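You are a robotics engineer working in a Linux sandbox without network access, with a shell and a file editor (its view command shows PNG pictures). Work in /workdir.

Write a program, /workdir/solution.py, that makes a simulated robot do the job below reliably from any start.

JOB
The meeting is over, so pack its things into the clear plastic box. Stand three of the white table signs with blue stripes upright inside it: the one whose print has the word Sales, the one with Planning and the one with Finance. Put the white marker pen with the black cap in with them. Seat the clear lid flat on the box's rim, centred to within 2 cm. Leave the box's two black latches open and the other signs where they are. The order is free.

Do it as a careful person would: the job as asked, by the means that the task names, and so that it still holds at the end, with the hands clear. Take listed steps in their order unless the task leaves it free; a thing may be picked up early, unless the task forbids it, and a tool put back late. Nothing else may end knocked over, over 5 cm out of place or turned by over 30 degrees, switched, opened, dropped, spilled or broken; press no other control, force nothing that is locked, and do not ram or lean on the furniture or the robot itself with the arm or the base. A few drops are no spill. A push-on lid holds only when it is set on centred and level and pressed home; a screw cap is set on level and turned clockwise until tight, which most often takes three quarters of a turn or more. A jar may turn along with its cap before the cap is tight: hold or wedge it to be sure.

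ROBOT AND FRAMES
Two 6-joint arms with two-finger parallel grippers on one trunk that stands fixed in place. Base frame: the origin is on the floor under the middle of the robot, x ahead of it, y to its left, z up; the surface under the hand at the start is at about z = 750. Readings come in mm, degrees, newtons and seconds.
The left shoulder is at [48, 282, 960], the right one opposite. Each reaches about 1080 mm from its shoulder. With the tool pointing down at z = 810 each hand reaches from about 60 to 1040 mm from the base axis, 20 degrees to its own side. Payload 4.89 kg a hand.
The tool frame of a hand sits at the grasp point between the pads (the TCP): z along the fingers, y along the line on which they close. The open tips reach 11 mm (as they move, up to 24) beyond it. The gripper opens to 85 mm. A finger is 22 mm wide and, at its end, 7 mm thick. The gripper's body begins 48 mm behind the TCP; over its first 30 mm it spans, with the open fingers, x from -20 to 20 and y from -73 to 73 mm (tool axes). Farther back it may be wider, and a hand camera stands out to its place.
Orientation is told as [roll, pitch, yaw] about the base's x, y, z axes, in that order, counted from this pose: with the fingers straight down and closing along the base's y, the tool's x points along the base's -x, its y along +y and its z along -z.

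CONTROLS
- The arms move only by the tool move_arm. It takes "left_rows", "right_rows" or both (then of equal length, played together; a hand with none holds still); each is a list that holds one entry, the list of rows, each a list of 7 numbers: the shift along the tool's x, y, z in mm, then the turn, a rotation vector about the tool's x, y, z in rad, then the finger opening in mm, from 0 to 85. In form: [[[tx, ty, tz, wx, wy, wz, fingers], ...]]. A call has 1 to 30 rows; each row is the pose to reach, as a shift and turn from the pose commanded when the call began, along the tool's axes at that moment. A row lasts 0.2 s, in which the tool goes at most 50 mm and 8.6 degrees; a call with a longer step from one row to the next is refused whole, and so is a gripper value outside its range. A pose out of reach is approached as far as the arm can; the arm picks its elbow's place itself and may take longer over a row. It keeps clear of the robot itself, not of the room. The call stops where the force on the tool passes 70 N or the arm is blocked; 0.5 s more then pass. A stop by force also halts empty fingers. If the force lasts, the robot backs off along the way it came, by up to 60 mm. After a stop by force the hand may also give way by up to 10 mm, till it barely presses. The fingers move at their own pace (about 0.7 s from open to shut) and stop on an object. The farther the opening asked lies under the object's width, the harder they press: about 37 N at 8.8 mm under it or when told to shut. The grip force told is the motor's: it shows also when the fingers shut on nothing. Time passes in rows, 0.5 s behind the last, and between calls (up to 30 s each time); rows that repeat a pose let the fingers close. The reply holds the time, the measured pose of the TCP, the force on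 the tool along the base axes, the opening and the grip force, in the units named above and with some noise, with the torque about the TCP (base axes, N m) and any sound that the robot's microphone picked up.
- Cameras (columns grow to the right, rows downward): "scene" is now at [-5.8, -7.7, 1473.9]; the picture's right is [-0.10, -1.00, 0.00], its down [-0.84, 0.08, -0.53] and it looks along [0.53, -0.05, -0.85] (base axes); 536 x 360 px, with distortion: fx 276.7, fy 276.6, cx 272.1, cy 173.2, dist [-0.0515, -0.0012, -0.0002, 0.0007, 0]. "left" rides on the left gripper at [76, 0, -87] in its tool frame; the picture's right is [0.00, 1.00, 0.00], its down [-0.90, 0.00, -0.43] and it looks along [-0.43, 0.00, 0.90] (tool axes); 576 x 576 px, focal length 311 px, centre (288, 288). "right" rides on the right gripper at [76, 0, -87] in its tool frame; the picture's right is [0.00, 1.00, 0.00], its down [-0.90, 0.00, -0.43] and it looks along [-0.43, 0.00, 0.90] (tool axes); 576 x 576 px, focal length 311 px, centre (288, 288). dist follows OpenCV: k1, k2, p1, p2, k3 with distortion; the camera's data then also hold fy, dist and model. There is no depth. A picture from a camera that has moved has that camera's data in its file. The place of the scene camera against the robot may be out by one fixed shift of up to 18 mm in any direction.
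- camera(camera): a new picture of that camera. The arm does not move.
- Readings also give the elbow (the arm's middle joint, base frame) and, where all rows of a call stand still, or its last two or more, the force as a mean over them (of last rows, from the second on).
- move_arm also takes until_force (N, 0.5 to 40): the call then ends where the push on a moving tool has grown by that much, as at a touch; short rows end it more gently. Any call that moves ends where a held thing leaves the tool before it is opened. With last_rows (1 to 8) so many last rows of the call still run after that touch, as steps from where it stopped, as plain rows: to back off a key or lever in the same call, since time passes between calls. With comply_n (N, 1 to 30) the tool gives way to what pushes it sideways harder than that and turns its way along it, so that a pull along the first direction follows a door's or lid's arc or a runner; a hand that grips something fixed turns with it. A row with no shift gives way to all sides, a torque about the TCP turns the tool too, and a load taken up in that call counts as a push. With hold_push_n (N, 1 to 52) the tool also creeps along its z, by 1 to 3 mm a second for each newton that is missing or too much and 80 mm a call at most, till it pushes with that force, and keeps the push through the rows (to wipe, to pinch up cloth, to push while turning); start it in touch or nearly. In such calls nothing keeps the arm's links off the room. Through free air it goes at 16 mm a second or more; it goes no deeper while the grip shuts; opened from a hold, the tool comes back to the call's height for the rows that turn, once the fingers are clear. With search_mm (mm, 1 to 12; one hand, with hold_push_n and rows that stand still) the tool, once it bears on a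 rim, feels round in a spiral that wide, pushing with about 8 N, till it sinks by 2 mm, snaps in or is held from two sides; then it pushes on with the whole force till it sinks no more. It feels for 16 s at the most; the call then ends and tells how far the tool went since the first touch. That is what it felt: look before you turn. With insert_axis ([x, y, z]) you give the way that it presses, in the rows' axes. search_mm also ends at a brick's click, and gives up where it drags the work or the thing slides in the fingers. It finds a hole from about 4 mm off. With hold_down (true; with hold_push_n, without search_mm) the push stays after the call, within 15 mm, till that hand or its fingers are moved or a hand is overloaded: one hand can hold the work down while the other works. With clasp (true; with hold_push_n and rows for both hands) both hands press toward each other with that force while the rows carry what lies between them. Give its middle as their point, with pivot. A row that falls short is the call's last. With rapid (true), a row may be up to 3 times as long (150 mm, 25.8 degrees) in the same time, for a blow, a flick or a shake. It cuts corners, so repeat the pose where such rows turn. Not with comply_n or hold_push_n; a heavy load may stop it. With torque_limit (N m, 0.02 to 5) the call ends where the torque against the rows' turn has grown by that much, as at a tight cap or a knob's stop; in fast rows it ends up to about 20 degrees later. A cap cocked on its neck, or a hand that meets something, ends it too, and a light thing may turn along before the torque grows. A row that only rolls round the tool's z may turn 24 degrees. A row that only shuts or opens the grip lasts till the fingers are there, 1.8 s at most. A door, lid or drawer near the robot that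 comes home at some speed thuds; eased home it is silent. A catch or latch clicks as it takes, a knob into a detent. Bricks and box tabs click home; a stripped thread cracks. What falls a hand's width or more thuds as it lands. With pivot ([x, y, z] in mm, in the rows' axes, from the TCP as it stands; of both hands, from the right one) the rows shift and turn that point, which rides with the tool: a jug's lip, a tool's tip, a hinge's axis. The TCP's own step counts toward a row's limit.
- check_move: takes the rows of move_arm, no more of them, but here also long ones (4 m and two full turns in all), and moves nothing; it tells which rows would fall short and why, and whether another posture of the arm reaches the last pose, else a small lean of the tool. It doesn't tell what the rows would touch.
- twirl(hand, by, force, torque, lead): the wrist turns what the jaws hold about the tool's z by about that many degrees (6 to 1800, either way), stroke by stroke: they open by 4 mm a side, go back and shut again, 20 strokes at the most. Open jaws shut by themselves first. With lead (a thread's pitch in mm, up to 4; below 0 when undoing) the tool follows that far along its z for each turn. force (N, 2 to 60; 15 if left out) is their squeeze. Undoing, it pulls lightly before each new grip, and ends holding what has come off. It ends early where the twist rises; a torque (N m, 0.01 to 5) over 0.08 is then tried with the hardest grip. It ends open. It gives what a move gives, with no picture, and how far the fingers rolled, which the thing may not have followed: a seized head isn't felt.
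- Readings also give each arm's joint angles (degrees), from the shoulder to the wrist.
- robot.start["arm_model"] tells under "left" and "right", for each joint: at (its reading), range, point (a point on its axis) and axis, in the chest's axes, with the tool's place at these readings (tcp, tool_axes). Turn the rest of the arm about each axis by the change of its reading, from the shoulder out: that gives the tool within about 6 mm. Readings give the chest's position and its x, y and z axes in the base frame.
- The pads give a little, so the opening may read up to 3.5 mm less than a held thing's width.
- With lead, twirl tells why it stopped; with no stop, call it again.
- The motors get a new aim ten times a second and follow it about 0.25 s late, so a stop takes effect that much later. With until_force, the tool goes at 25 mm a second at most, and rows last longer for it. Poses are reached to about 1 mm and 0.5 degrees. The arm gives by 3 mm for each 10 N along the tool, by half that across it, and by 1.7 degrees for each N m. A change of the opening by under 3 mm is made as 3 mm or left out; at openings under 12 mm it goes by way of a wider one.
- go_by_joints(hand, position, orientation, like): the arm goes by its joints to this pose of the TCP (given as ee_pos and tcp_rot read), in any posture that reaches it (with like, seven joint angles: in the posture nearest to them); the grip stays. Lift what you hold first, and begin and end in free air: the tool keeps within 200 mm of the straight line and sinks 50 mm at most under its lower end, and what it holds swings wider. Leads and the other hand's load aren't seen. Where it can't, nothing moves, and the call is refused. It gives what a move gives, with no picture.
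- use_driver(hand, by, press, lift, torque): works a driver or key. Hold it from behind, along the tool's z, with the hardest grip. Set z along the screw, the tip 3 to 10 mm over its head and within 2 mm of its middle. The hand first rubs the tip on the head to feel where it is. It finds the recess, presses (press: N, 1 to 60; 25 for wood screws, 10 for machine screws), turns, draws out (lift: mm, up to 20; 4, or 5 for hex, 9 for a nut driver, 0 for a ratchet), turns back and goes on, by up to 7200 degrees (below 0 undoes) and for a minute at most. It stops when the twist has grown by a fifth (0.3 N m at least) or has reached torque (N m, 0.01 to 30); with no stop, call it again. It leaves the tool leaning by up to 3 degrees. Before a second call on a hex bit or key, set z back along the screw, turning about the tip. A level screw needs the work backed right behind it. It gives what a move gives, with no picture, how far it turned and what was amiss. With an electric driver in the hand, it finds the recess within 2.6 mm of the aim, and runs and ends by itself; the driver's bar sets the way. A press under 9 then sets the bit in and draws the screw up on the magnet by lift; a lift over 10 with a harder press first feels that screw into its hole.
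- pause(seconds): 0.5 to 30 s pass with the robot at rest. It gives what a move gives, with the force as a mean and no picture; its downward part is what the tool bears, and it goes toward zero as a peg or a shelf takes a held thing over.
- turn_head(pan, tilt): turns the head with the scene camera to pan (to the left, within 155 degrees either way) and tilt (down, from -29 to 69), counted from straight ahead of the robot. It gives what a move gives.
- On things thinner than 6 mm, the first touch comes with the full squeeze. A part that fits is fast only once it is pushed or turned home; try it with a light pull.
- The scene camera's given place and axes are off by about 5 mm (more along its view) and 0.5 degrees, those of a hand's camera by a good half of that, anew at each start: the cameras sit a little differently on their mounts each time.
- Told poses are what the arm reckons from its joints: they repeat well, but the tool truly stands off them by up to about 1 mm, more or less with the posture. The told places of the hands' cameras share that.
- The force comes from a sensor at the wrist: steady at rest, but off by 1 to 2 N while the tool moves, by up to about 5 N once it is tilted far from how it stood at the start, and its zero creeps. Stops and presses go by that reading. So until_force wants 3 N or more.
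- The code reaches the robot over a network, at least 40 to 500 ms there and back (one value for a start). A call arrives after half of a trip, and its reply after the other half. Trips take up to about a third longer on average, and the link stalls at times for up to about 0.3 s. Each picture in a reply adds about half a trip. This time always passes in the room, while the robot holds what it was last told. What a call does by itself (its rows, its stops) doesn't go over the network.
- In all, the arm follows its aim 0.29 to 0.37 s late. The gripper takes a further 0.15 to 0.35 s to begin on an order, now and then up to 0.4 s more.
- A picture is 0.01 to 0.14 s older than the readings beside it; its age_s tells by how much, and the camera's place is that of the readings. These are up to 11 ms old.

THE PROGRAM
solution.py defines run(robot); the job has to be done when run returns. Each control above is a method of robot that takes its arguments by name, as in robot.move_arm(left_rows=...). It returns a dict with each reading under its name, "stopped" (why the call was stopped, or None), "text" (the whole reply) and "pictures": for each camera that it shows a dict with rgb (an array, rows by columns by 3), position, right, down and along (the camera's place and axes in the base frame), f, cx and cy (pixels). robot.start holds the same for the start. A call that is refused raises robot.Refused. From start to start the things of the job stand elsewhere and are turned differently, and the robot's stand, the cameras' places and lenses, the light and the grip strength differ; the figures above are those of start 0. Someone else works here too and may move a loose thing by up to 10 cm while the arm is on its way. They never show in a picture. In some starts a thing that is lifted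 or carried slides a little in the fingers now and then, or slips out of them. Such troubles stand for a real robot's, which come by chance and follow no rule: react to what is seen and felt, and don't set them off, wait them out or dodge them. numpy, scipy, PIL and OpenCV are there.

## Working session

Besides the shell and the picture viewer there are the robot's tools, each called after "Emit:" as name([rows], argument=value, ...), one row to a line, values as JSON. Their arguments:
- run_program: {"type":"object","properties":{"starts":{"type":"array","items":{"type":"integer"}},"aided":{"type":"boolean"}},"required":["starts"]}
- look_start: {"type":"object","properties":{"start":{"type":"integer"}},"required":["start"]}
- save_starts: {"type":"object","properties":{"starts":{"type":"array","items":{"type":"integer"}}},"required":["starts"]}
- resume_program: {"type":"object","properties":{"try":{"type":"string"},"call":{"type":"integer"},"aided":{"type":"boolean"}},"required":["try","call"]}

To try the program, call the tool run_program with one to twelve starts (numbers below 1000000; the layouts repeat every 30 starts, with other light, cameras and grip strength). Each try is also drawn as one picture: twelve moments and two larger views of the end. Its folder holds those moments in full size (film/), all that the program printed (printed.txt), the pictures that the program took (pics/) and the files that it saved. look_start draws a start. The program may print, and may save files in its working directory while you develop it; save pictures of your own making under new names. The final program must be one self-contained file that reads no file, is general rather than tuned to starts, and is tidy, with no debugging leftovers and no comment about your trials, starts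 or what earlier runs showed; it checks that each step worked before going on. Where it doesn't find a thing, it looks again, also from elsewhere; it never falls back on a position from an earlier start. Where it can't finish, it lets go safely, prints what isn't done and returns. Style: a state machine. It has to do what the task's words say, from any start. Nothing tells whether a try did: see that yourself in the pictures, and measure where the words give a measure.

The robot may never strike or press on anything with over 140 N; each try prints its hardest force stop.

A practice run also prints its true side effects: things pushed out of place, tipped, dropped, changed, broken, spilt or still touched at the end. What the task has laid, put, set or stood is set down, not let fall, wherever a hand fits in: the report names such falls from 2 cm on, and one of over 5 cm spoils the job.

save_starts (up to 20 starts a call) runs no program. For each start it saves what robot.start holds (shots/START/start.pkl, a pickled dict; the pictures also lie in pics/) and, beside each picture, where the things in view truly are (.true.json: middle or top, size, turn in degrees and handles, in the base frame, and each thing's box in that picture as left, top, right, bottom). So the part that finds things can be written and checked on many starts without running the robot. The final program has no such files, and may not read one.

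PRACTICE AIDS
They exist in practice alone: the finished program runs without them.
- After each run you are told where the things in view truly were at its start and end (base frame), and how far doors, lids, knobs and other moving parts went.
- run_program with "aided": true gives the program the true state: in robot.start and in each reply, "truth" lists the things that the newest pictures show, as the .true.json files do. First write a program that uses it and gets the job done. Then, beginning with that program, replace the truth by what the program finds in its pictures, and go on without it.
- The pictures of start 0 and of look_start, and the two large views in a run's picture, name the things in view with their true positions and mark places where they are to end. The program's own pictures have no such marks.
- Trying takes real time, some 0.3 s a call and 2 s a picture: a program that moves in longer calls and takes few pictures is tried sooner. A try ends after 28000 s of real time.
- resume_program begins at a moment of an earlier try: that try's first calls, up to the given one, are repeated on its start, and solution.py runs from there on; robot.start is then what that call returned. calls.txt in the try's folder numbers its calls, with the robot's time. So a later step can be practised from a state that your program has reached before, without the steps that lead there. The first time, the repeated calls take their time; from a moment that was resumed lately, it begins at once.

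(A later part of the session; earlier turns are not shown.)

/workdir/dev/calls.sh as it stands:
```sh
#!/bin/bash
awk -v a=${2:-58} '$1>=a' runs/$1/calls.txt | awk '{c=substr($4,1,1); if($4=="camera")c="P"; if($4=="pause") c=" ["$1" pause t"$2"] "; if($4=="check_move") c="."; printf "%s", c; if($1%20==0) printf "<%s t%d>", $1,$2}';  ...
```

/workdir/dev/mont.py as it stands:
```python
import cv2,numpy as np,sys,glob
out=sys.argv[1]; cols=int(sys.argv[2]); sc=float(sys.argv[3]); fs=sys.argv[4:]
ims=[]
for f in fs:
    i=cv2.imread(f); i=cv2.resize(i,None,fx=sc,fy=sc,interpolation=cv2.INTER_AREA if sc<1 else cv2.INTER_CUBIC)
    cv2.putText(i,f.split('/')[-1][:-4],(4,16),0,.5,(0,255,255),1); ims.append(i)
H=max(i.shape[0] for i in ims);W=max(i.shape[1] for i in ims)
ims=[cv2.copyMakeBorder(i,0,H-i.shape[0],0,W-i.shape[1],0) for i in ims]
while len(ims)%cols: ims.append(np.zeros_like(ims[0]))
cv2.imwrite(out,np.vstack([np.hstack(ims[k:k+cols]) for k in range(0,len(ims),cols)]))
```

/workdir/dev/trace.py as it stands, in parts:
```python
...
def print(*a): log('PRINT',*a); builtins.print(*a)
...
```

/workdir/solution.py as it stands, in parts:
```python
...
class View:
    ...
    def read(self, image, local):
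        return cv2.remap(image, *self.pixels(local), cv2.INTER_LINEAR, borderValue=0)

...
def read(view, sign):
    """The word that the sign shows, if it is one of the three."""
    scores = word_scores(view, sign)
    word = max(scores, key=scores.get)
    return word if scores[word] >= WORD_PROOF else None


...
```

Emit:
run_program(starts=[224,225,226,227,228,229,230,232,233,234,235,236])

```text
start 224: the program ran to its end; ended at 580 s after 279 calls; force stops 0; side effects: none; picture: runs/090_start224/film.png
truly, at the start (base frame, mm): table sign middle [752.0, -350.0, 804.0], turned 99.0 degrees; storage box top [569.0, 122.0, 754.0], turned -89.0 degrees; table sign middle [441.0, -711.0, 804.0], turned 27.0 degrees; table sign middle [309.0, 146.0, 804.0], turned 62.0 degrees; marker pen middle [508.0, 430.0, 759.0], turned -90.0 degrees; clear box lid middle [410.0, -387.0, 758.0], turned 8.0 degrees; rim of the clear storage box top [569.0, 122.0, 881.0], turned -89.0 degrees; left latch of the clear box middle [567.0, 330.0, 860.0], turned to 158.0 degrees (shut 0.0, open 158.0); clear storage box middle [569.0, 122.0, 822.0], turned -89.0 degrees; right latch of the clear box middle [571.0, -87.0, 860.0], turned to 158.0 degrees (shut 0.0, open 158.0)
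truly, at the end (base frame, mm): table sign middle [564.0, 88.0, 808.0], turned 90.0 degrees; table sign middle [500.0, 89.0, 808.0], turned 90.0 degrees; table sign middle [627.0, 88.0, 808.0], turned 90.0 degrees; marker pen middle [553.0, 236.0, 764.0], turned -90.0 degrees; clear box lid middle [564.0, 122.0, 889.0], turned 90.0 degrees; rim of the clear storage box top [563.0, 122.0, 881.0], turned -90.0 degrees; left latch of the clear box middle [562.0, 330.0, 860.0], turned to 158.0 degrees (shut 0.0, open 158.0); table sign middle [650.0, 600.0, 804.0], turned -76.0 degrees
truly, parts that move: left latch of the clear box turns from 0 (shut) to 158 (open) degrees: 158 at the start, 158 to 158 on the way, 158 at the end; right latch of the clear box turns from 0 (shut) to 158 (open) degrees: 158 at the start, 158 to 158 on the way, 158 at the end; earbud case lid turns from 0 (shut) to 100 (open) degrees: -0 at the start, -0 to -0 on the way, -0 at the end; canister flap turns from 0 (shut) to 130 (open) degrees: -0 at the start, -0 to -0 on the way, -0 at the end; right cable flap turns from 0 (shut) to 100 (open) degrees: -0 at the start, -0 to -0 on the way, -0 at the end; drawer key turns from 0 (shut) to 90 (open) degrees: 90 at the start, 90 to 90 on the way, 90 at the end; right pedestal top drawer slides from 0 (shut) to 360 (open) mm: 0 at the start, 0 to 0 on the way, 0 at the end
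Setback in TAKE: the lid slipped out of the fingers
Setback in TAKE: the lid slipped out of the fingers
All is packed and the lid is seated.

start 225: the program ran to its end; ended at 450 s after 221 calls; force stops 0; side effects: none; picture: runs/090_start225/film.png
truly, at the start (base frame, mm): table sign middle [761.0, -280.0, 804.0], turned -67.0 degrees; storage box top [562.0, 183.0, 754.0], turned -96.0 degrees; table sign middle [629.0, -634.0, 804.0], turned -171.0 degrees; table sign middle [314.0, 101.0, 804.0], turned -89.0 degrees; marker pen middle [508.0, 480.0, 759.0], turned -90.0 degrees; clear box lid middle [466.0, -230.0, 758.0], turned 8.0 degrees; rim of the clear storage box top [562.0, 183.0, 881.0], turned -96.0 degrees; right latch of the clear box middle [542.0, -24.0, 860.0], turned to 158.0 degrees (shut 0.0, open 158.0); clear storage box middle [562.0, 183.0, 822.0], turned -96.0 degrees; left latch of the clear box middle [582.0, 390.0, 860.0], turned to 158.0 degrees (shut 0.0, open 158.0)
truly, at the end (base frame, mm): table sign middle [559.0, 214.0, 808.0], turned -96.0 degrees; storage box top [555.0, 182.0, 754.0], turned -96.0 degrees; table sign middle [496.0, 221.0, 808.0], turned -96.0 degrees; table sign middle [622.0, 193.0, 808.0], turned -96.0 degrees; marker pen middle [534.0, 64.0, 764.0], turned 85.0 degrees; clear box lid middle [556.0, 182.0, 889.0], turned -96.0 degrees; rim of the clear storage box top [555.0, 182.0, 881.0], turned -96.0 degrees; left latch of the clear box middle [576.0, 389.0, 860.0], turned to 158.0 degrees (shut 0.0, open 158.0)
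truly, parts that move: right latch of the clear box turns from 0 (shut) to 158 (open) degrees: 158 at the start, 158 to 158 on the way, 158 at the end; left latch of the clear box turns from 0 (shut) to 158 (open) degrees: 158 at the start, 158 to 158 on the way, 158 at the end; earbud case lid turns from 0 (shut) to 100 (open) degrees: -0 at the start, -0 to -0 on the way, -0 at the end; canister flap turns from 0 (shut) to 130 (open) degrees: -0 at the start, -0 to -0 on the way, -0 at the end; right cable flap turns from 0 (shut) to 100 (open) degrees: -0 at the start, -0 to -0 on the way, -0 at the end; right pedestal top drawer slides from 0 (shut) to 360 (open) mm: 0 at the start, 0 to 0 on the way, 0 at the end; drawer key turns from 0 (shut) to 90 (open) degrees: 90 at the start, 90 to 90 on the way, 90 at the end
All is packed and the lid is seated.

start 226: the program ran to its end; ended at 541 s after 249 calls; force stops 0; side effects: none; picture: runs/090_start226/film.png
truly, at the start (base frame, mm): table sign middle [713.0, -364.0, 804.0], turned 86.0 degrees; storage box top [614.0, 192.0, 754.0], turned -96.0 degrees; table sign middle [429.0, -608.0, 804.0], turned 134.0 degrees; table sign middle [351.0, 100.0, 804.0], turned -94.0 degrees; marker pen middle [508.0, 480.0, 759.0], turned -90.0 degrees; clear box lid middle [410.0, -267.0, 758.0], turned 8.0 degrees; rim of the clear storage box top [614.0, 192.0, 881.0], turned -96.0 degrees; clear storage box middle [614.0, 192.0, 822.0], turned -96.0 degrees; left latch of the clear box middle [637.0, 399.0, 860.0], turned to 158.0 degrees (shut 0.0, open 158.0); right latch of the clear box middle [591.0, -15.0, 860.0], turned to 158.0 degrees (shut 0.0, open 158.0); earbud case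 lid middle [795.0, -512.0, 937.0], turned to -0.0 degrees (shut 0.0, open 100.0)
truly, at the end (base frame, mm): table sign middle [551.0, 233.0, 808.0], turned 83.0 degrees; storage box top [609.0, 191.0, 754.0], turned -97.0 degrees; table sign middle [613.0, 210.0, 808.0], turned 84.0 degrees; table sign middle [678.0, 220.0, 808.0], turned -97.0 degrees; marker pen middle [588.0, 84.0, 764.0], turned -96.0 degrees; clear box lid middle [610.0, 191.0, 889.0], turned 83.0 degrees; rim of the clear storage box top [609.0, 191.0, 881.0], turned -97.0 degrees; left latch of the clear box middle [633.0, 398.0, 860.0], turned to 158.0 degrees (shut 0.0, open 158.0); table sign middle [650.0, 650.0, 804.0], turned -76.0 degrees
truly, parts that move: left latch of the clear box turns from 0 (shut) to 158 (open) degrees: 158 at the start, 158 to 158 on the way, 158 at the end; right latch of the clear box turns from 0 (shut) to 158 (open) degrees: 158 at the start, 158 to 158 on the way, 158 at the end; earbud case lid turns from 0 (shut) to 100 (open) degrees: -0 at the start, -0 to -0 on the way, -0 at the end; canister flap turns from 0 (shut) to 130 (open) degrees: -0 at the start, -0 to -0 on the way, -0 at the end; drawer key turns from 0 (shut) to 90 (open) degrees: 90 at the start, 90 to 90 on the way, 90 at the end; right cable flap turns from 0 (shut) to 100 (open) degrees: -0 at the start, -0 to -0 on the way, -0 at the end; power bank button slides from 0 (shut) to 1 (open) mm: -0 at the start, -0 to -0 on the way, -0 at the end; right pedestal top drawer slides from 0 (shut) to 360 (open) mm: 0 at the start, 0 to 0 on the way, 0 at the end
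Setback in TAKE: the Sales slipped out of the fingers
All is packed and the lid is seated.

start 227: the program ran to its end; ended at 426 s after 218 calls; force stops 0; side effects: none; picture: runs/090_start227/film.png
truly, at the start (base frame, mm): table sign middle [761.0, -230.0, 804.0], turned -67.0 degrees; storage box top [569.0, 221.0, 754.0], turned -89.0 degrees; table sign middle [466.0, -586.0, 804.0], turned 112.0 degrees; table sign middle [362.0, 171.0, 804.0], turned 82.0 degrees; marker pen middle [508.0, 530.0, 759.0], turned -90.0 degrees; clear box lid middle [426.0, -252.0, 758.0], turned 8.0 degrees; rim of the clear storage box top [569.0, 221.0, 881.0], turned -89.0 degrees; right latch of the clear box middle [571.0, 13.0, 860.0], turned to 158.0 degrees (shut 0.0, open 158.0); left latch of the clear box middle [567.0, 430.0, 860.0], turned to 158.0 degrees (shut 0.0, open 158.0); clear storage box middle [569.0, 221.0, 822.0], turned -89.0 degrees; power bank middle [846.0, -391.0, 917.0], turned -133.0 degrees
truly, at the end (base frame, mm): table sign middle [561.0, 258.0, 808.0], turned 90.0 degrees; storage box top [561.0, 223.0, 754.0], turned -90.0 degrees; table sign middle [626.0, 259.0, 808.0], turned 90.0 degrees; table sign middle [497.0, 257.0, 808.0], turned 90.0 degrees; marker pen middle [551.0, 111.0, 764.0], turned -90.0 degrees; clear box lid middle [563.0, 223.0, 889.0], turned 90.0 degrees; rim of the clear storage box top [561.0, 223.0, 881.0], turned -90.0 degrees; left latch of the clear box middle [561.0, 431.0, 860.0], turned to 158.0 degrees (shut 0.0, open 158.0)
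truly, parts that move: right latch of the clear box turns from 0 (shut) to 158 (open) degrees: 158 at the start, 158 to 158 on the way, 158 at the end; left latch of the clear box turns from 0 (shut) to 158 (open) degrees: 158 at the start, 158 to 158 on the way, 158 at the end; earbud case lid turns from 0 (shut) to 100 (open) degrees: -0 at the start, -0 to -0 on the way, -0 at the end; canister flap turns from 0 (shut) to 130 (open) degrees: -0 at the start, -0 to -0 on the way, -0 at the end; right cable flap turns from 0 (shut) to 100 (open) degrees: -0 at the start, -0 to -0 on the way, -0 at the end; drawer key turns from 0 (shut) to 90 (open) degrees: 90 at the start, 90 to 90 on the way, 90 at the end; right pedestal top drawer slides from 0 (shut) to 360 (open) mm: 0 at the start, 0 to 0 on the way, 0 at the end
All is packed and the lid is seated.

start 228: the program ran to its end; ended at 502 s after 256 calls; force stops 0; side effects: none; picture: runs/090_start228/film.png
truly, at the start (base frame, mm): table sign middle [833.0, -122.0, 804.0], turned 104.0 degrees; storage box top [619.0, 121.0, 754.0], turned -89.0 degrees; table sign middle [355.0, -654.0, 804.0], turned 88.0 degrees; table sign middle [364.0, 234.0, 804.0], turned 95.0 degrees; marker pen middle [558.0, 430.0, 759.0], turned -90.0 degrees; clear box lid middle [508.0, -287.0, 758.0], turned 8.0 degrees; rim of the clear storage box top [619.0, 121.0, 881.0], turned -89.0 degrees; right latch of the clear box middle [621.0, -87.0, 860.0], turned to 158.0 degrees (shut 0.0, open 158.0); left latch of the clear box middle [617.0, 329.0, 860.0], turned to 158.0 degrees (shut 0.0, open 158.0); clear storage box middle [619.0, 121.0, 822.0], turned -89.0 degrees
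truly, at the end (base frame, mm): table sign middle [613.0, 88.0, 808.0], turned 90.0 degrees; table sign middle [678.0, 90.0, 808.0], turned 91.0 degrees; table sign middle [550.0, 89.0, 808.0], turned 91.0 degrees; marker pen middle [602.0, 237.0, 764.0], turned 91.0 degrees; clear box lid middle [613.0, 124.0, 889.0], turned -89.0 degrees; rim of the clear storage box top [612.0, 124.0, 881.0], turned -89.0 degrees; left latch of the clear box middle [610.0, 332.0, 860.0], turned to 158.0 degrees (shut 0.0, open 158.0)
truly, parts that move: right latch of the clear box turns from 0 (shut) to 158 (open) degrees: 158 at the start, 158 to 158 on the way, 158 at the end; left latch of the clear box turns from 0 (shut) to 158 (open) degrees: 158 at the start, 158 to 158 on the way, 158 at the end; earbud case lid turns from 0 (shut) to 100 (open) degrees: -0 at the start, -0 to -0 on the way, -0 at the end; canister flap turns from 0 (shut) to 130 (open) degrees: -0 at the start, -0 to -0 on the way, -0 at the end; right cable flap turns from 0 (shut) to 100 (open) degrees: -0 at the start, -0 to -0 on the way, -0 at the end; drawer key turns from 0 (shut) to 90 (open) degrees: 90 at the start, 90 to 90 on the way, 90 at the end; right pedestal top drawer slides from 0 (shut) to 360 (open) mm: 0 at the start, 0 to 0 on the way, 0 at the end
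Setback in CARRY: the lid slipped out of the fingers
All is packed and the lid is seated.

start 229: the program ran to its end; ended at 549 s after 272 calls; force stops 0; side effects: none; picture: runs/090_start229/film.png
truly, at the start (base frame, mm): table sign middle [711.0, -330.0, 804.0], turned -67.0 degrees; storage box top [477.0, 105.0, 754.0], turned 87.0 degrees; table sign middle [568.0, -666.0, 804.0], turned -91.0 degrees; table sign middle [250.0, 33.0, 804.0], turned -101.0 degrees; marker pen middle [458.0, 430.0, 759.0], turned -90.0 degrees; clear box lid middle [430.0, -310.0, 758.0], turned 8.0 degrees; rim of the clear storage box top [477.0, 105.0, 881.0], turned 87.0 degrees; power bank middle [796.0, -491.0, 917.0], turned -133.0 degrees; canister flap middle [856.0, -541.0, 1032.0], turned to -0.0 degrees (shut 0.0, open 130.0); yellow canister lid middle [855.0, -542.0, 1020.0], turned -123.0 degrees; earbud case lid middle [745.0, -562.0, 937.0], turned to -0.0 degrees (shut 0.0, open 100.0); earbud case middle [745.0, -562.0, 916.0], turned -70.0 degrees; wipes canister middle [855.0, -542.0, 963.0], turned -123.0 degrees; bead charm middle [793.0, -559.0, 913.0], turned -98.0 degrees; right latch of the clear box middle [486.0, 313.0, 860.0], turned to 158.0 degrees (shut 0.0, open 158.0); charm cord middle [791.0, -602.0, 906.0]
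truly, at the end (base frame, mm): table sign middle [484.0, 69.0, 808.0], turned -93.0 degrees; table sign middle [419.0, 72.0, 808.0], turned -93.0 degrees; table sign middle [547.0, 67.0, 808.0], turned -93.0 degrees; marker pen middle [481.0, 217.0, 764.0], turned 88.0 degrees; clear box lid middle [483.0, 104.0, 889.0], turned 87.0 degrees; rim of the clear storage box top [485.0, 105.0, 881.0], turned 87.0 degrees; right latch of the clear box middle [495.0, 313.0, 860.0], turned to 158.0 degrees (shut 0.0, open 158.0); earbud case lid middle [745.0, -562.0, 937.0], turned to -0.0 degrees (shut 0.0, open 100.0); table sign middle [600.0, 600.0, 804.0], turned -76.0 degrees; earbud case middle [745.0, -562.0, 916.0], turned -70.0 degrees
truly, parts that move: canister flap turns from 0 (shut) to 130 (open) degrees: -0 at the start, -0 to -0 on the way, -0 at the end; earbud case lid turns from 0 (shut) to 100 (open) degrees: -0 at the start, -0 to -0 on the way, -0 at the end; right latch of the clear box turns from 0 (shut) to 158 (open) degrees: 158 at the start, 158 to 158 on the way, 158 at the end; left latch of the clear box turns from 0 (shut) to 158 (open) degrees: 158 at the start, 158 to 158 on the way, 158 at the end; right cable flap turns from 0 (shut) to 100 (open) degrees: -0 at the start, -0 to -0 on the way, -0 at the end
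Setback in TAKE: the lid slipped out of the fingers
Setback in TAKE: the lid slipped out of the fingers
All is packed and the lid is seated.

start 230: the program ran to its end; ended at 409 s after 211 calls; force stops 0; side effects: none; picture: runs/090_start230/film.png
truly, at the start (base frame, mm): table sign middle [759.0, -375.0, 804.0], turned 91.0 degrees; storage box top [553.0, 90.0, 754.0], turned 2.0 degrees; table sign middle [461.0, -598.0, 804.0], turned -150.0 degrees; table sign middle [300.0, 130.0, 804.0], turned 92.0 degrees; marker pen middle [508.0, 430.0, 759.0], turned -90.0 degrees; clear box lid middle [468.0, -295.0, 758.0], turned 8.0 degrees; rim of the clear storage box top [553.0, 90.0, 881.0], turned 2.0 degrees; left latch of the clear box middle [345.0, 81.0, 860.0], turned to 158.0 degrees (shut 0.0, open 158.0); clear storage box middle [553.0, 90.0, 822.0], turned 2.0 degrees; right latch of the clear box middle [761.0, 99.0, 860.0], turned to 158.0 degrees (shut 0.0, open 158.0)
truly, at the end (base frame, mm): table sign middle [590.0, 85.0, 808.0], turned -178.0 degrees; storage box top [553.0, 83.0, 754.0], turned 2.0 degrees; table sign middle [587.0, 149.0, 808.0], turned -177.0 degrees; table sign middle [591.0, 23.0, 808.0], turned 2.0 degrees; marker pen middle [461.0, 91.0, 764.0], turned -178.0 degrees; clear box lid middle [552.0, 85.0, 889.0], turned 2.0 degrees; rim of the clear storage box top [553.0, 83.0, 881.0], turned 2.0 degrees; table sign middle [650.0, 600.0, 804.0], turned -76.0 degrees; earbud case lid middle [795.0, -562.0, 937.0], turned to -0.0 degrees (shut 0.0, open 100.0)
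truly, parts that move: left latch of the clear box turns from 0 (shut) to 158 (open) degrees: 158 at the start, 158 to 158 on the way, 158 at the end; right latch of the clear box turns from 0 (shut) to 158 (open) degrees: 158 at the start, 158 to 158 on the way, 158 at the end; earbud case lid turns from 0 (shut) to 100 (open) degrees: -0 at the start, -0 to -0 on the way, -0 at the end; canister flap turns from 0 (shut) to 130 (open) degrees: -0 at the start, -0 to -0 on the way, -0 at the end; right cable flap turns from 0 (shut) to 100 (open) degrees: -0 at the start, -0 to -0 on the way, -0 at the end; drawer key turns from 0 (shut) to 90 (open) degrees: 90 at the start, 90 to 90 on the way, 90 at the end; right pedestal top drawer slides from 0 (shut) to 360 (open) mm: 0 at the start, 0 to 0 on the way, 0 at the end
All is packed and the lid is seated.

start 232: the program ran to its end; ended at 411 s after 212 calls; force stops 0; side effects: none; picture: runs/090_start232/film.png
truly, at the start (base frame, mm): table sign middle [741.0, -247.0, 804.0], turned -101.0 degrees; storage box top [652.0, 120.0, 754.0], turned -99.0 degrees; table sign middle [474.0, -672.0, 804.0], turned -1.0 degrees; table sign middle [429.0, 181.0, 804.0], turned 91.0 degrees; marker pen middle [508.0, 480.0, 759.0], turned -90.0 degrees; clear box lid middle [461.0, -405.0, 758.0], turned 8.0 degrees; rim of the clear storage box top [652.0, 120.0, 881.0], turned -99.0 degrees; clear storage box middle [652.0, 120.0, 822.0], turned -99.0 degrees; left latch of the clear box middle [684.0, 325.0, 860.0], turned to 158.0 degrees (shut 0.0, open 158.0); right latch of the clear box middle [620.0, -86.0, 860.0], turned to 158.0 degrees (shut 0.0, open 158.0)
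truly, at the end (base frame, mm): table sign middle [649.0, 157.0, 808.0], turned -99.0 degrees; storage box top [643.0, 123.0, 754.0], turned -99.0 degrees; table sign middle [585.0, 168.0, 808.0], turned 81.0 degrees; table sign middle [713.0, 147.0, 808.0], turned 81.0 degrees; marker pen middle [614.0, 10.0, 764.0], turned 81.0 degrees; clear box lid middle [645.0, 124.0, 889.0], turned 81.0 degrees; rim of the clear storage box top [643.0, 123.0, 881.0], turned -99.0 degrees; table sign middle [650.0, 650.0, 804.0], turned -76.0 degrees
truly, parts that move: left latch of the clear box turns from 0 (shut) to 158 (open) degrees: 158 at the start, 158 to 158 on the way, 158 at the end; right latch of the clear box turns from 0 (shut) to 158 (open) degrees: 158 at the start, 158 to 158 on the way, 158 at the end; earbud case lid turns from 0 (shut) to 100 (open) degrees: -0 at the start, -0 to -0 on the way, -0 at the end; canister flap turns from 0 (shut) to 130 (open) degrees: -0 at the start, -0 to -0 on the way, -0 at the end; right cable flap turns from 0 (shut) to 100 (open) degrees: -0 at the start, -0 to -0 on the way, -0 at the end; right pedestal top drawer slides from 0 (shut) to 360 (open) mm: 0 at the start, 0 to 0 on the way, 0 at the end; drawer key turns from 0 (shut) to 90 (open) degrees: 90 at the start, 90 to 90 on the way, 90 at the end
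All is packed and the lid is seated.

start 233: the program ran to its end; ended at 491 s after 222 calls; force stops 0; side effects: none; picture: runs/090_start233/film.png
truly, at the start (base frame, mm): table sign middle [775.0, -291.0, 804.0], turned 87.0 degrees; storage box top [694.0, 263.0, 754.0], turned 87.0 degrees; table sign middle [554.0, -504.0, 804.0], turned -154.0 degrees; table sign middle [371.0, 99.0, 804.0], turned -79.0 degrees; marker pen middle [558.0, 530.0, 759.0], turned -90.0 degrees; clear box lid middle [508.0, -210.0, 758.0], turned 8.0 degrees; rim of the clear storage box top [694.0, 263.0, 881.0], turned 87.0 degrees; clear storage box middle [694.0, 263.0, 822.0], turned 87.0 degrees; left latch of the clear box middle [681.0, 55.0, 860.0], turned to 158.0 degrees (shut 0.0, open 158.0); right latch of the clear box middle [707.0, 471.0, 860.0], turned to 158.0 degrees (shut 0.0, open 158.0)
truly, at the end (base frame, mm): table sign middle [689.0, 282.0, 808.0], turned 86.0 degrees; storage box top [687.0, 262.0, 754.0], turned 87.0 degrees; table sign middle [626.0, 297.0, 808.0], turned -94.0 degrees; table sign middle [754.0, 293.0, 808.0], turned -93.0 degrees; marker pen middle [690.0, 143.0, 764.0], turned 86.0 degrees; clear box lid middle [688.0, 262.0, 889.0], turned 86.0 degrees; rim of the clear storage box top [687.0, 262.0, 881.0], turned 87.0 degrees; right latch of the clear box middle [699.0, 469.0, 860.0], turned to 158.0 degrees (shut 0.0, open 158.0)
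truly, parts that move: left latch of the clear box turns from 0 (shut) to 158 (open) degrees: 158 at the start, 158 to 158 on the way, 158 at the end; right latch of the clear box turns from 0 (shut) to 158 (open) degrees: 158 at the start, 158 to 158 on the way, 158 at the end; earbud case lid turns from 0 (shut) to 100 (open) degrees: -0 at the start, -0 to -0 on the way, -0 at the end; canister flap turns from 0 (shut) to 130 (open) degrees: -0 at the start, -0 to -0 on the way, -0 at the end; right cable flap turns from 0 (shut) to 100 (open) degrees: -0 at the start, -0 to -0 on the way, -0 at the end; drawer key turns from 0 (shut) to 90 (open) degrees: 90 at the start, 90 to 90 on the way, 90 at the end; right pedestal top drawer slides from 0 (shut) to 360 (open) mm: 0 at the start, 0 to 0 on the way, 0 at the end
All is packed and the lid is seated.

start 234: the program ran to its end; ended at 593 s after 289 calls; force stops 0; side effects: none; picture: runs/090_start234/film.png
truly, at the start (base frame, mm): table sign middle [831.0, -166.0, 804.0], turned 91.0 degrees; storage box top [619.0, 221.0, 754.0], turned -89.0 degrees; table sign middle [386.0, -506.0, 804.0], turned 144.0 degrees; table sign middle [366.0, 103.0, 804.0], turned -126.0 degrees; marker pen middle [558.0, 530.0, 759.0], turned -90.0 degrees; clear box lid middle [535.0, -192.0, 758.0], turned 8.0 degrees; rim of the clear storage box top [619.0, 221.0, 881.0], turned -89.0 degrees; right latch of the clear box middle [621.0, 13.0, 860.0], turned to 158.0 degrees (shut 0.0, open 158.0); left latch of the clear box middle [617.0, 430.0, 860.0], turned to 158.0 degrees (shut 0.0, open 158.0); clear storage box middle [619.0, 221.0, 822.0], turned -89.0 degrees
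truly, at the end (base frame, mm): table sign middle [545.0, 258.0, 808.0], turned 90.0 degrees; storage box top [609.0, 223.0, 754.0], turned -90.0 degrees; table sign middle [673.0, 245.0, 808.0], turned 90.0 degrees; table sign middle [609.0, 260.0, 808.0], turned -90.0 degrees; marker pen middle [601.0, 113.0, 764.0], turned -90.0 degrees; clear box lid middle [611.0, 224.0, 889.0], turned 90.0 degrees; rim of the clear storage box top [609.0, 223.0, 881.0], turned -90.0 degrees; left latch of the clear box middle [608.0, 431.0, 860.0], turned to 158.0 degrees (shut 0.0, open 158.0)
truly, parts that move: right latch of the clear box turns from 0 (shut) to 158 (open) degrees: 158 at the start, 158 to 158 on the way, 158 at the end; left latch of the clear box turns from 0 (shut) to 158 (open) degrees: 158 at the start, 158 to 158 on the way, 158 at the end; earbud case lid turns from 0 (shut) to 100 (open) degrees: -0 at the start, -0 to -0 on the way, -0 at the end; canister flap turns from 0 (shut) to 130 (open) degrees: -0 at the start, -0 to -0 on the way, -0 at the end; right cable flap turns from 0 (shut) to 100 (open) degrees: -0 at the start, -0 to -0 on the way, -0 at the end; drawer key turns from 0 (shut) to 90 (open) degrees: 90 at the start, 90 to 90 on the way, 90 at the end; right pedestal top drawer slides from 0 (shut) to 360 (open) mm: 0 at the start, 0 to 0 on the way, 0 at the end
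Setback in TAKE: the lid slipped out of the fingers
Setback in CARRY: the lid slipped out of the fingers
All is packed and the lid is seated.

start 235: the program ran to its end; ended at 482 s after 247 calls; force stops 0; side effects: none; picture: runs/090_start235/film.png
truly, at the start (base frame, mm): table sign middle [783.0, -327.0, 804.0], turned 115.0 degrees; storage box top [569.0, 121.0, 754.0], turned -89.0 degrees; table sign middle [432.0, -697.0, 804.0], turned 38.0 degrees; table sign middle [316.0, 254.0, 804.0], turned 43.0 degrees; marker pen middle [508.0, 430.0, 759.0], turned -90.0 degrees; clear box lid middle [430.0, -412.0, 758.0], turned 8.0 degrees; rim of the clear storage box top [569.0, 121.0, 881.0], turned -89.0 degrees; right latch of the clear box middle [571.0, -87.0, 860.0], turned to 158.0 degrees (shut 0.0, open 158.0); clear storage box middle [569.0, 121.0, 822.0], turned -89.0 degrees; left latch of the clear box middle [567.0, 329.0, 860.0], turned to 158.0 degrees (shut 0.0, open 158.0)
truly, at the end (base frame, mm): table sign middle [562.0, 157.0, 808.0], turned 91.0 degrees; storage box top [561.0, 122.0, 754.0], turned -89.0 degrees; table sign middle [626.0, 157.0, 808.0], turned 90.0 degrees; table sign middle [499.0, 154.0, 808.0], turned 90.0 degrees; marker pen middle [552.0, 8.0, 764.0], turned -89.0 degrees; clear box lid middle [562.0, 122.0, 889.0], turned 91.0 degrees; rim of the clear storage box top [561.0, 122.0, 881.0], turned -89.0 degrees; left latch of the clear box middle [559.0, 330.0, 860.0], turned to 158.0 degrees (shut 0.0, open 158.0); table sign middle [650.0, 600.0, 804.0], turned -76.0 degrees; earbud case lid middle [795.0, -562.0, 937.0], turned to -0.0 degrees (shut 0.0, open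 100.0)
truly, parts that move: right latch of the clear box turns from 0 (shut) to 158 (open) degrees: 158 at the start, 158 to 158 on the way, 158 at the end; left latch of the clear box turns from 0 (shut) to 158 (open) degrees: 158 at the start, 158 to 158 on the way, 158 at the end; earbud case lid turns from 0 (shut) to 100 (open) degrees: -0 at the start, -0 to -0 on the way, -0 at the end; canister flap turns from 0 (shut) to 130 (open) degrees: -0 at the start, -0 to -0 on the way, -0 at the end; right cable flap turns from 0 (shut) to 100 (open) degrees: -0 at the start, -0 to -0 on the way, -0 at the end; right pedestal top drawer slides from 0 (shut) to 360 (open) mm: 0 at the start, 0 to 0 on the way, 0 at the end
Setback in TAKE: the lid slipped out of the fingers
All is packed and the lid is seated.

start 236: the program ran to its end; ended at 519 s after 217 calls; force stops 0; side effects: none; picture: runs/090_start236/film.png
truly, at the start (base frame, mm): table sign middle [717.0, -138.0, 804.0], turned 99.0 degrees; storage box top [533.0, 225.0, 754.0], turned -102.0 degrees; table sign middle [427.0, -573.0, 804.0], turned 157.0 degrees; table sign middle [262.0, 272.0, 804.0], turned -115.0 degrees; marker pen middle [458.0, 530.0, 759.0], turned -90.0 degrees; clear box lid middle [436.0, -294.0, 758.0], turned 8.0 degrees; rim of the clear storage box top [533.0, 225.0, 881.0], turned -102.0 degrees; right latch of the clear box middle [490.0, 21.0, 860.0], turned to 158.0 degrees (shut 0.0, open 158.0); clear storage box middle [533.0, 225.0, 822.0], turned -102.0 degrees; left latch of the clear box middle [576.0, 429.0, 860.0], turned to 158.0 degrees (shut 0.0, open 158.0)
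truly, at the end (base frame, mm): table sign middle [535.0, 260.0, 808.0], turned 77.0 degrees; storage box top [526.0, 226.0, 754.0], turned -102.0 degrees; table sign middle [471.0, 271.0, 808.0], turned -103.0 degrees; table sign middle [597.0, 247.0, 808.0], turned -102.0 degrees; marker pen middle [494.0, 119.0, 764.0], turned -102.0 degrees; clear box lid middle [528.0, 227.0, 889.0], turned 78.0 degrees; rim of the clear storage box top [526.0, 226.0, 881.0], turned -102.0 degrees; left latch of the clear box middle [570.0, 429.0, 860.0], turned to 158.0 degrees (shut 0.0, open 158.0); earbud case lid middle [746.0, -461.0, 937.0], turned to -0.0 degrees (shut 0.0, open 100.0); earbud case middle [746.0, -461.0, 916.0], turned -70.0 degrees; table sign middle [600.0, 700.0, 804.0], turned -76.0 degrees
truly, parts that move: right latch of the clear box turns from 0 (shut) to 158 (open) degrees: 158 at the start, 158 to 158 on the way, 158 at the end; left latch of the clear box turns from 0 (shut) to 158 (open) degrees: 158 at the start, 158 to 158 on the way, 158 at the end; earbud case lid turns from 0 (shut) to 100 (open) degrees: -0 at the start, -0 to -0 on the way, -0 at the end; canister flap turns from 0 (shut) to 130 (open) degrees: -0 at the start, -0 to -0 on the way, -0 at the end; right cable flap turns from 0 (shut) to 100 (open) degrees: -0 at the start, -0 to -0 on the way, -0 at the end; right pedestal top drawer slides from 0 (shut) to 360 (open) mm: 0 at the start, 0 to 0 on the way, 0 at the end
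All is packed and the lid is seated.
```

```bash
cd /workdir && python dev/mont.py /tmp/ends.png 4 0.6 $(for d in runs/090_*; do ls $d/film/11_*; done) && ls runs/090_start234/pics | grep png | tail -22 | tr '\n' ' '; dev/calls.sh 090_start230
```

```text
200_left.png 203_left.png 207_left.png 210_left.png 215_right.png 218_right.png 231_right.png 234_right.png 240_left.png 245_right.png 249_right.png 252_right.png 267_right.png 272_left.png 277_right.png 281_right.png 286_left.png 290_left.png 295_right.png 306_right.png 324_left.png 327_left.png P.m<60 t115>Pm.mmmmm.m.Pmmmmm.mP<80 t157>.mP.m.mP.mPm.mmm.m.P<100 t194>mmmmm.mP.mP.m.mP.mPm<120 t237>.mmmm.m.Pmmmmm.mP.mP<140 t286>.m.mP.mPm.mmm.mm.Pmm<160 t332>mmm.mP.mP.mP.mP.mP.m<180 t359>Pm.mmmm.m.Pmmmmmmmmm<200 t394>mmm.mP.mP.m
```

View /tmp/ends.png

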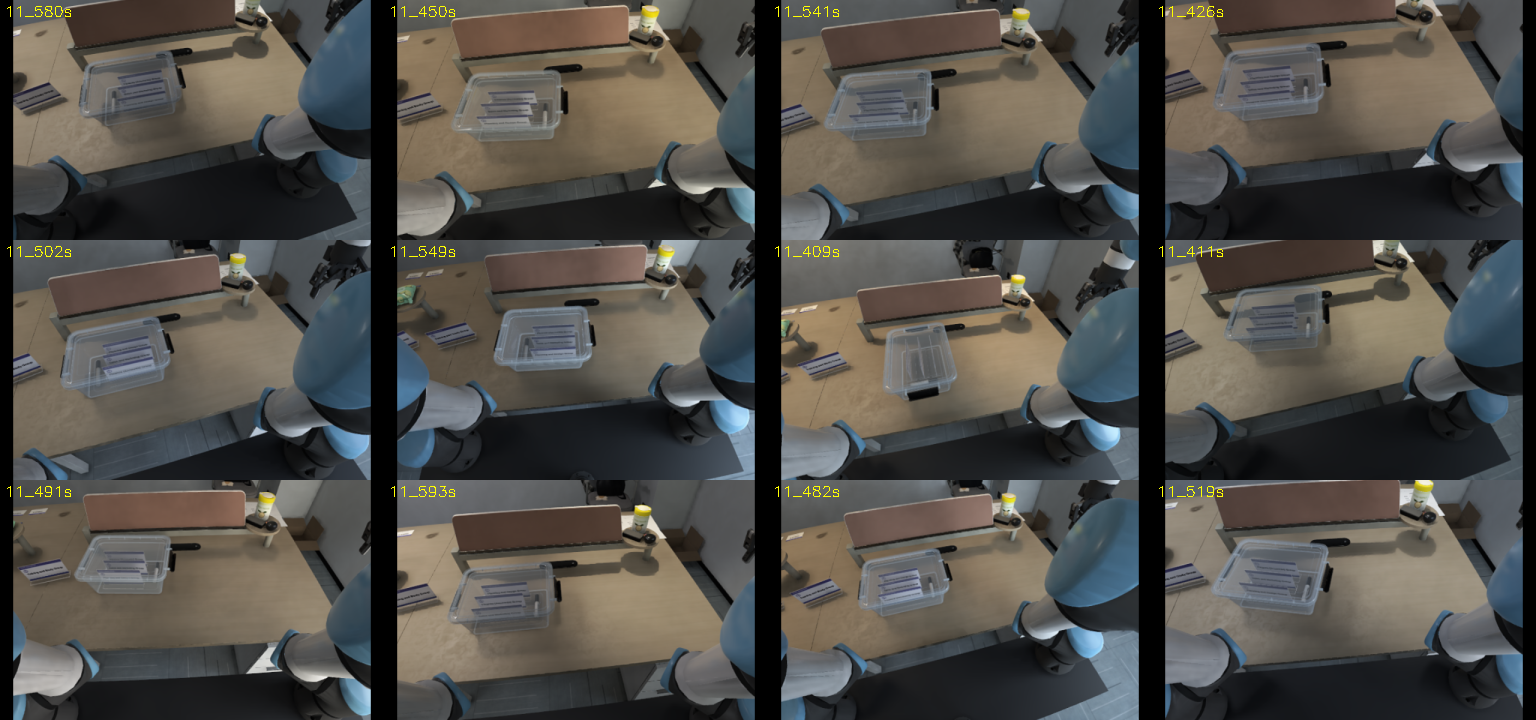

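```bash
cd /workdir && python - <<'EOF'
import glob, os
for run in ('090_start230', '090_start235'):
    calls = [l.split() for l in open(f'runs/{run}/calls.txt')]
    kinds = [c[3] for c in calls]
    pics = sorted(glob.glob(f'runs/{run}/pics/*.png'))
    pics = [p for p in pics if not os.path.basename(p).startswith('000')]
    cams = [i for i, k in enumerate(kinds) if k == 'camera']
    picks = [pics[j - 1] for j, i in enumerate(cams) if kinds[i + 1:i + 3] == ['move_arm', 'check_move']]
    print(len(pics), len(cams), picks)
    open(f'/tmp/{run}.txt', 'w').write(' '.join(picks[1:4]))
EOF
python dev/mont.py /tmp/words.png 3 0.85 $(cat /tmp/090_start230.txt) $(cat /tmp/090_start235.txt)
```

```text
42 42 ['runs/090_start230/pics/070_left.png', 'runs/090_start230/pics/106_right.png', 'runs/090_start230/pics/139_left.png', 'runs/090_start230/pics/173_right.png', 'runs/090_start230/pics/209_right.png']
49 49 ['runs/090_start235/pics/070_left.png', 'runs/090_start235/pics/107_right.png', 'runs/090_start235/pics/137_right.png', 'runs/090_start235/pics/168_right.png', 'runs/090_start235/pics/207_right.png', 'runs/090_start235/pics/245_right.png']
```

View /tmp/words.png

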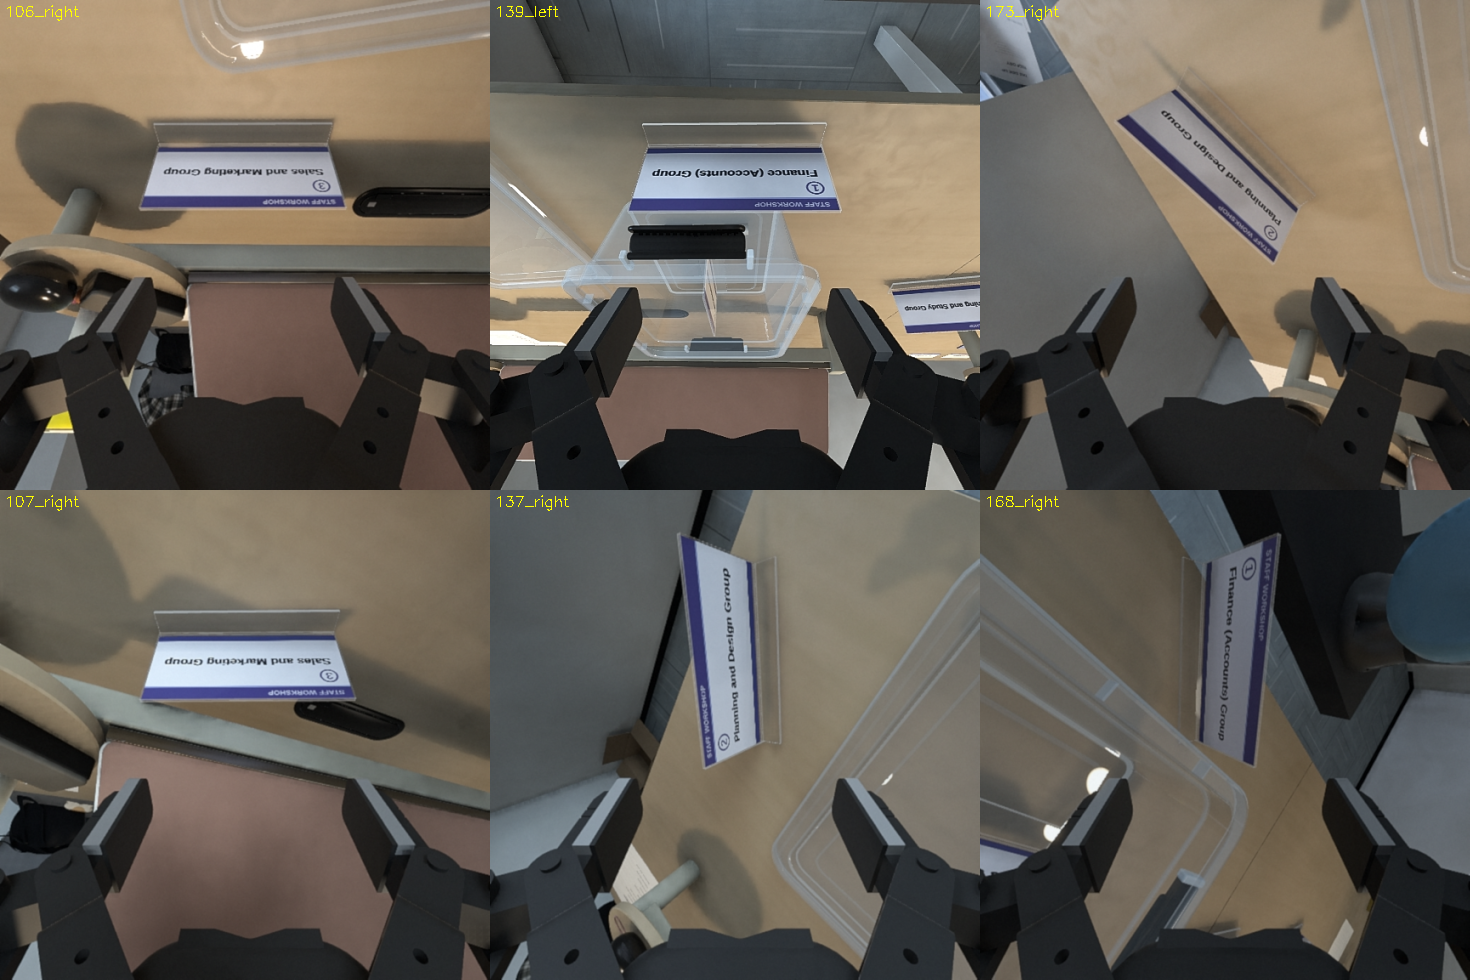

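```bash
cd /workdir && cmp solution.py runs/090_start236/solution.py && echo same-as-tested; md5sum solution.py; python -c "import ast;ast.parse(open('solution.py').read());print('parses')"; awk 'length>120' solution.py | wc -l; grep -niE "open\(|pickle|truth|trace|import os|trial|earlier|debug|start [0-9]" solution.py; grep -n "print(" solution.py; cat runs/090_*/printed.txt | sort | uniq -c
```

```text
same-as-tested
9ac885ce7cfde53404ad1c81db58b371  solution.py
parses
0
1476:                print(f"Setback in {state.name}: {setback}")
1480:        print("Not done: " + "; ".join(left) + "." if left else "All is packed and the lid is seated.")
     12 All is packed and the lid is seated.
      2 Setback in CARRY: the lid slipped out of the fingers
      1 Setback in TAKE: the Sales slipped out of the fingers
      6 Setback in TAKE: the lid slipped out of the fingers
```

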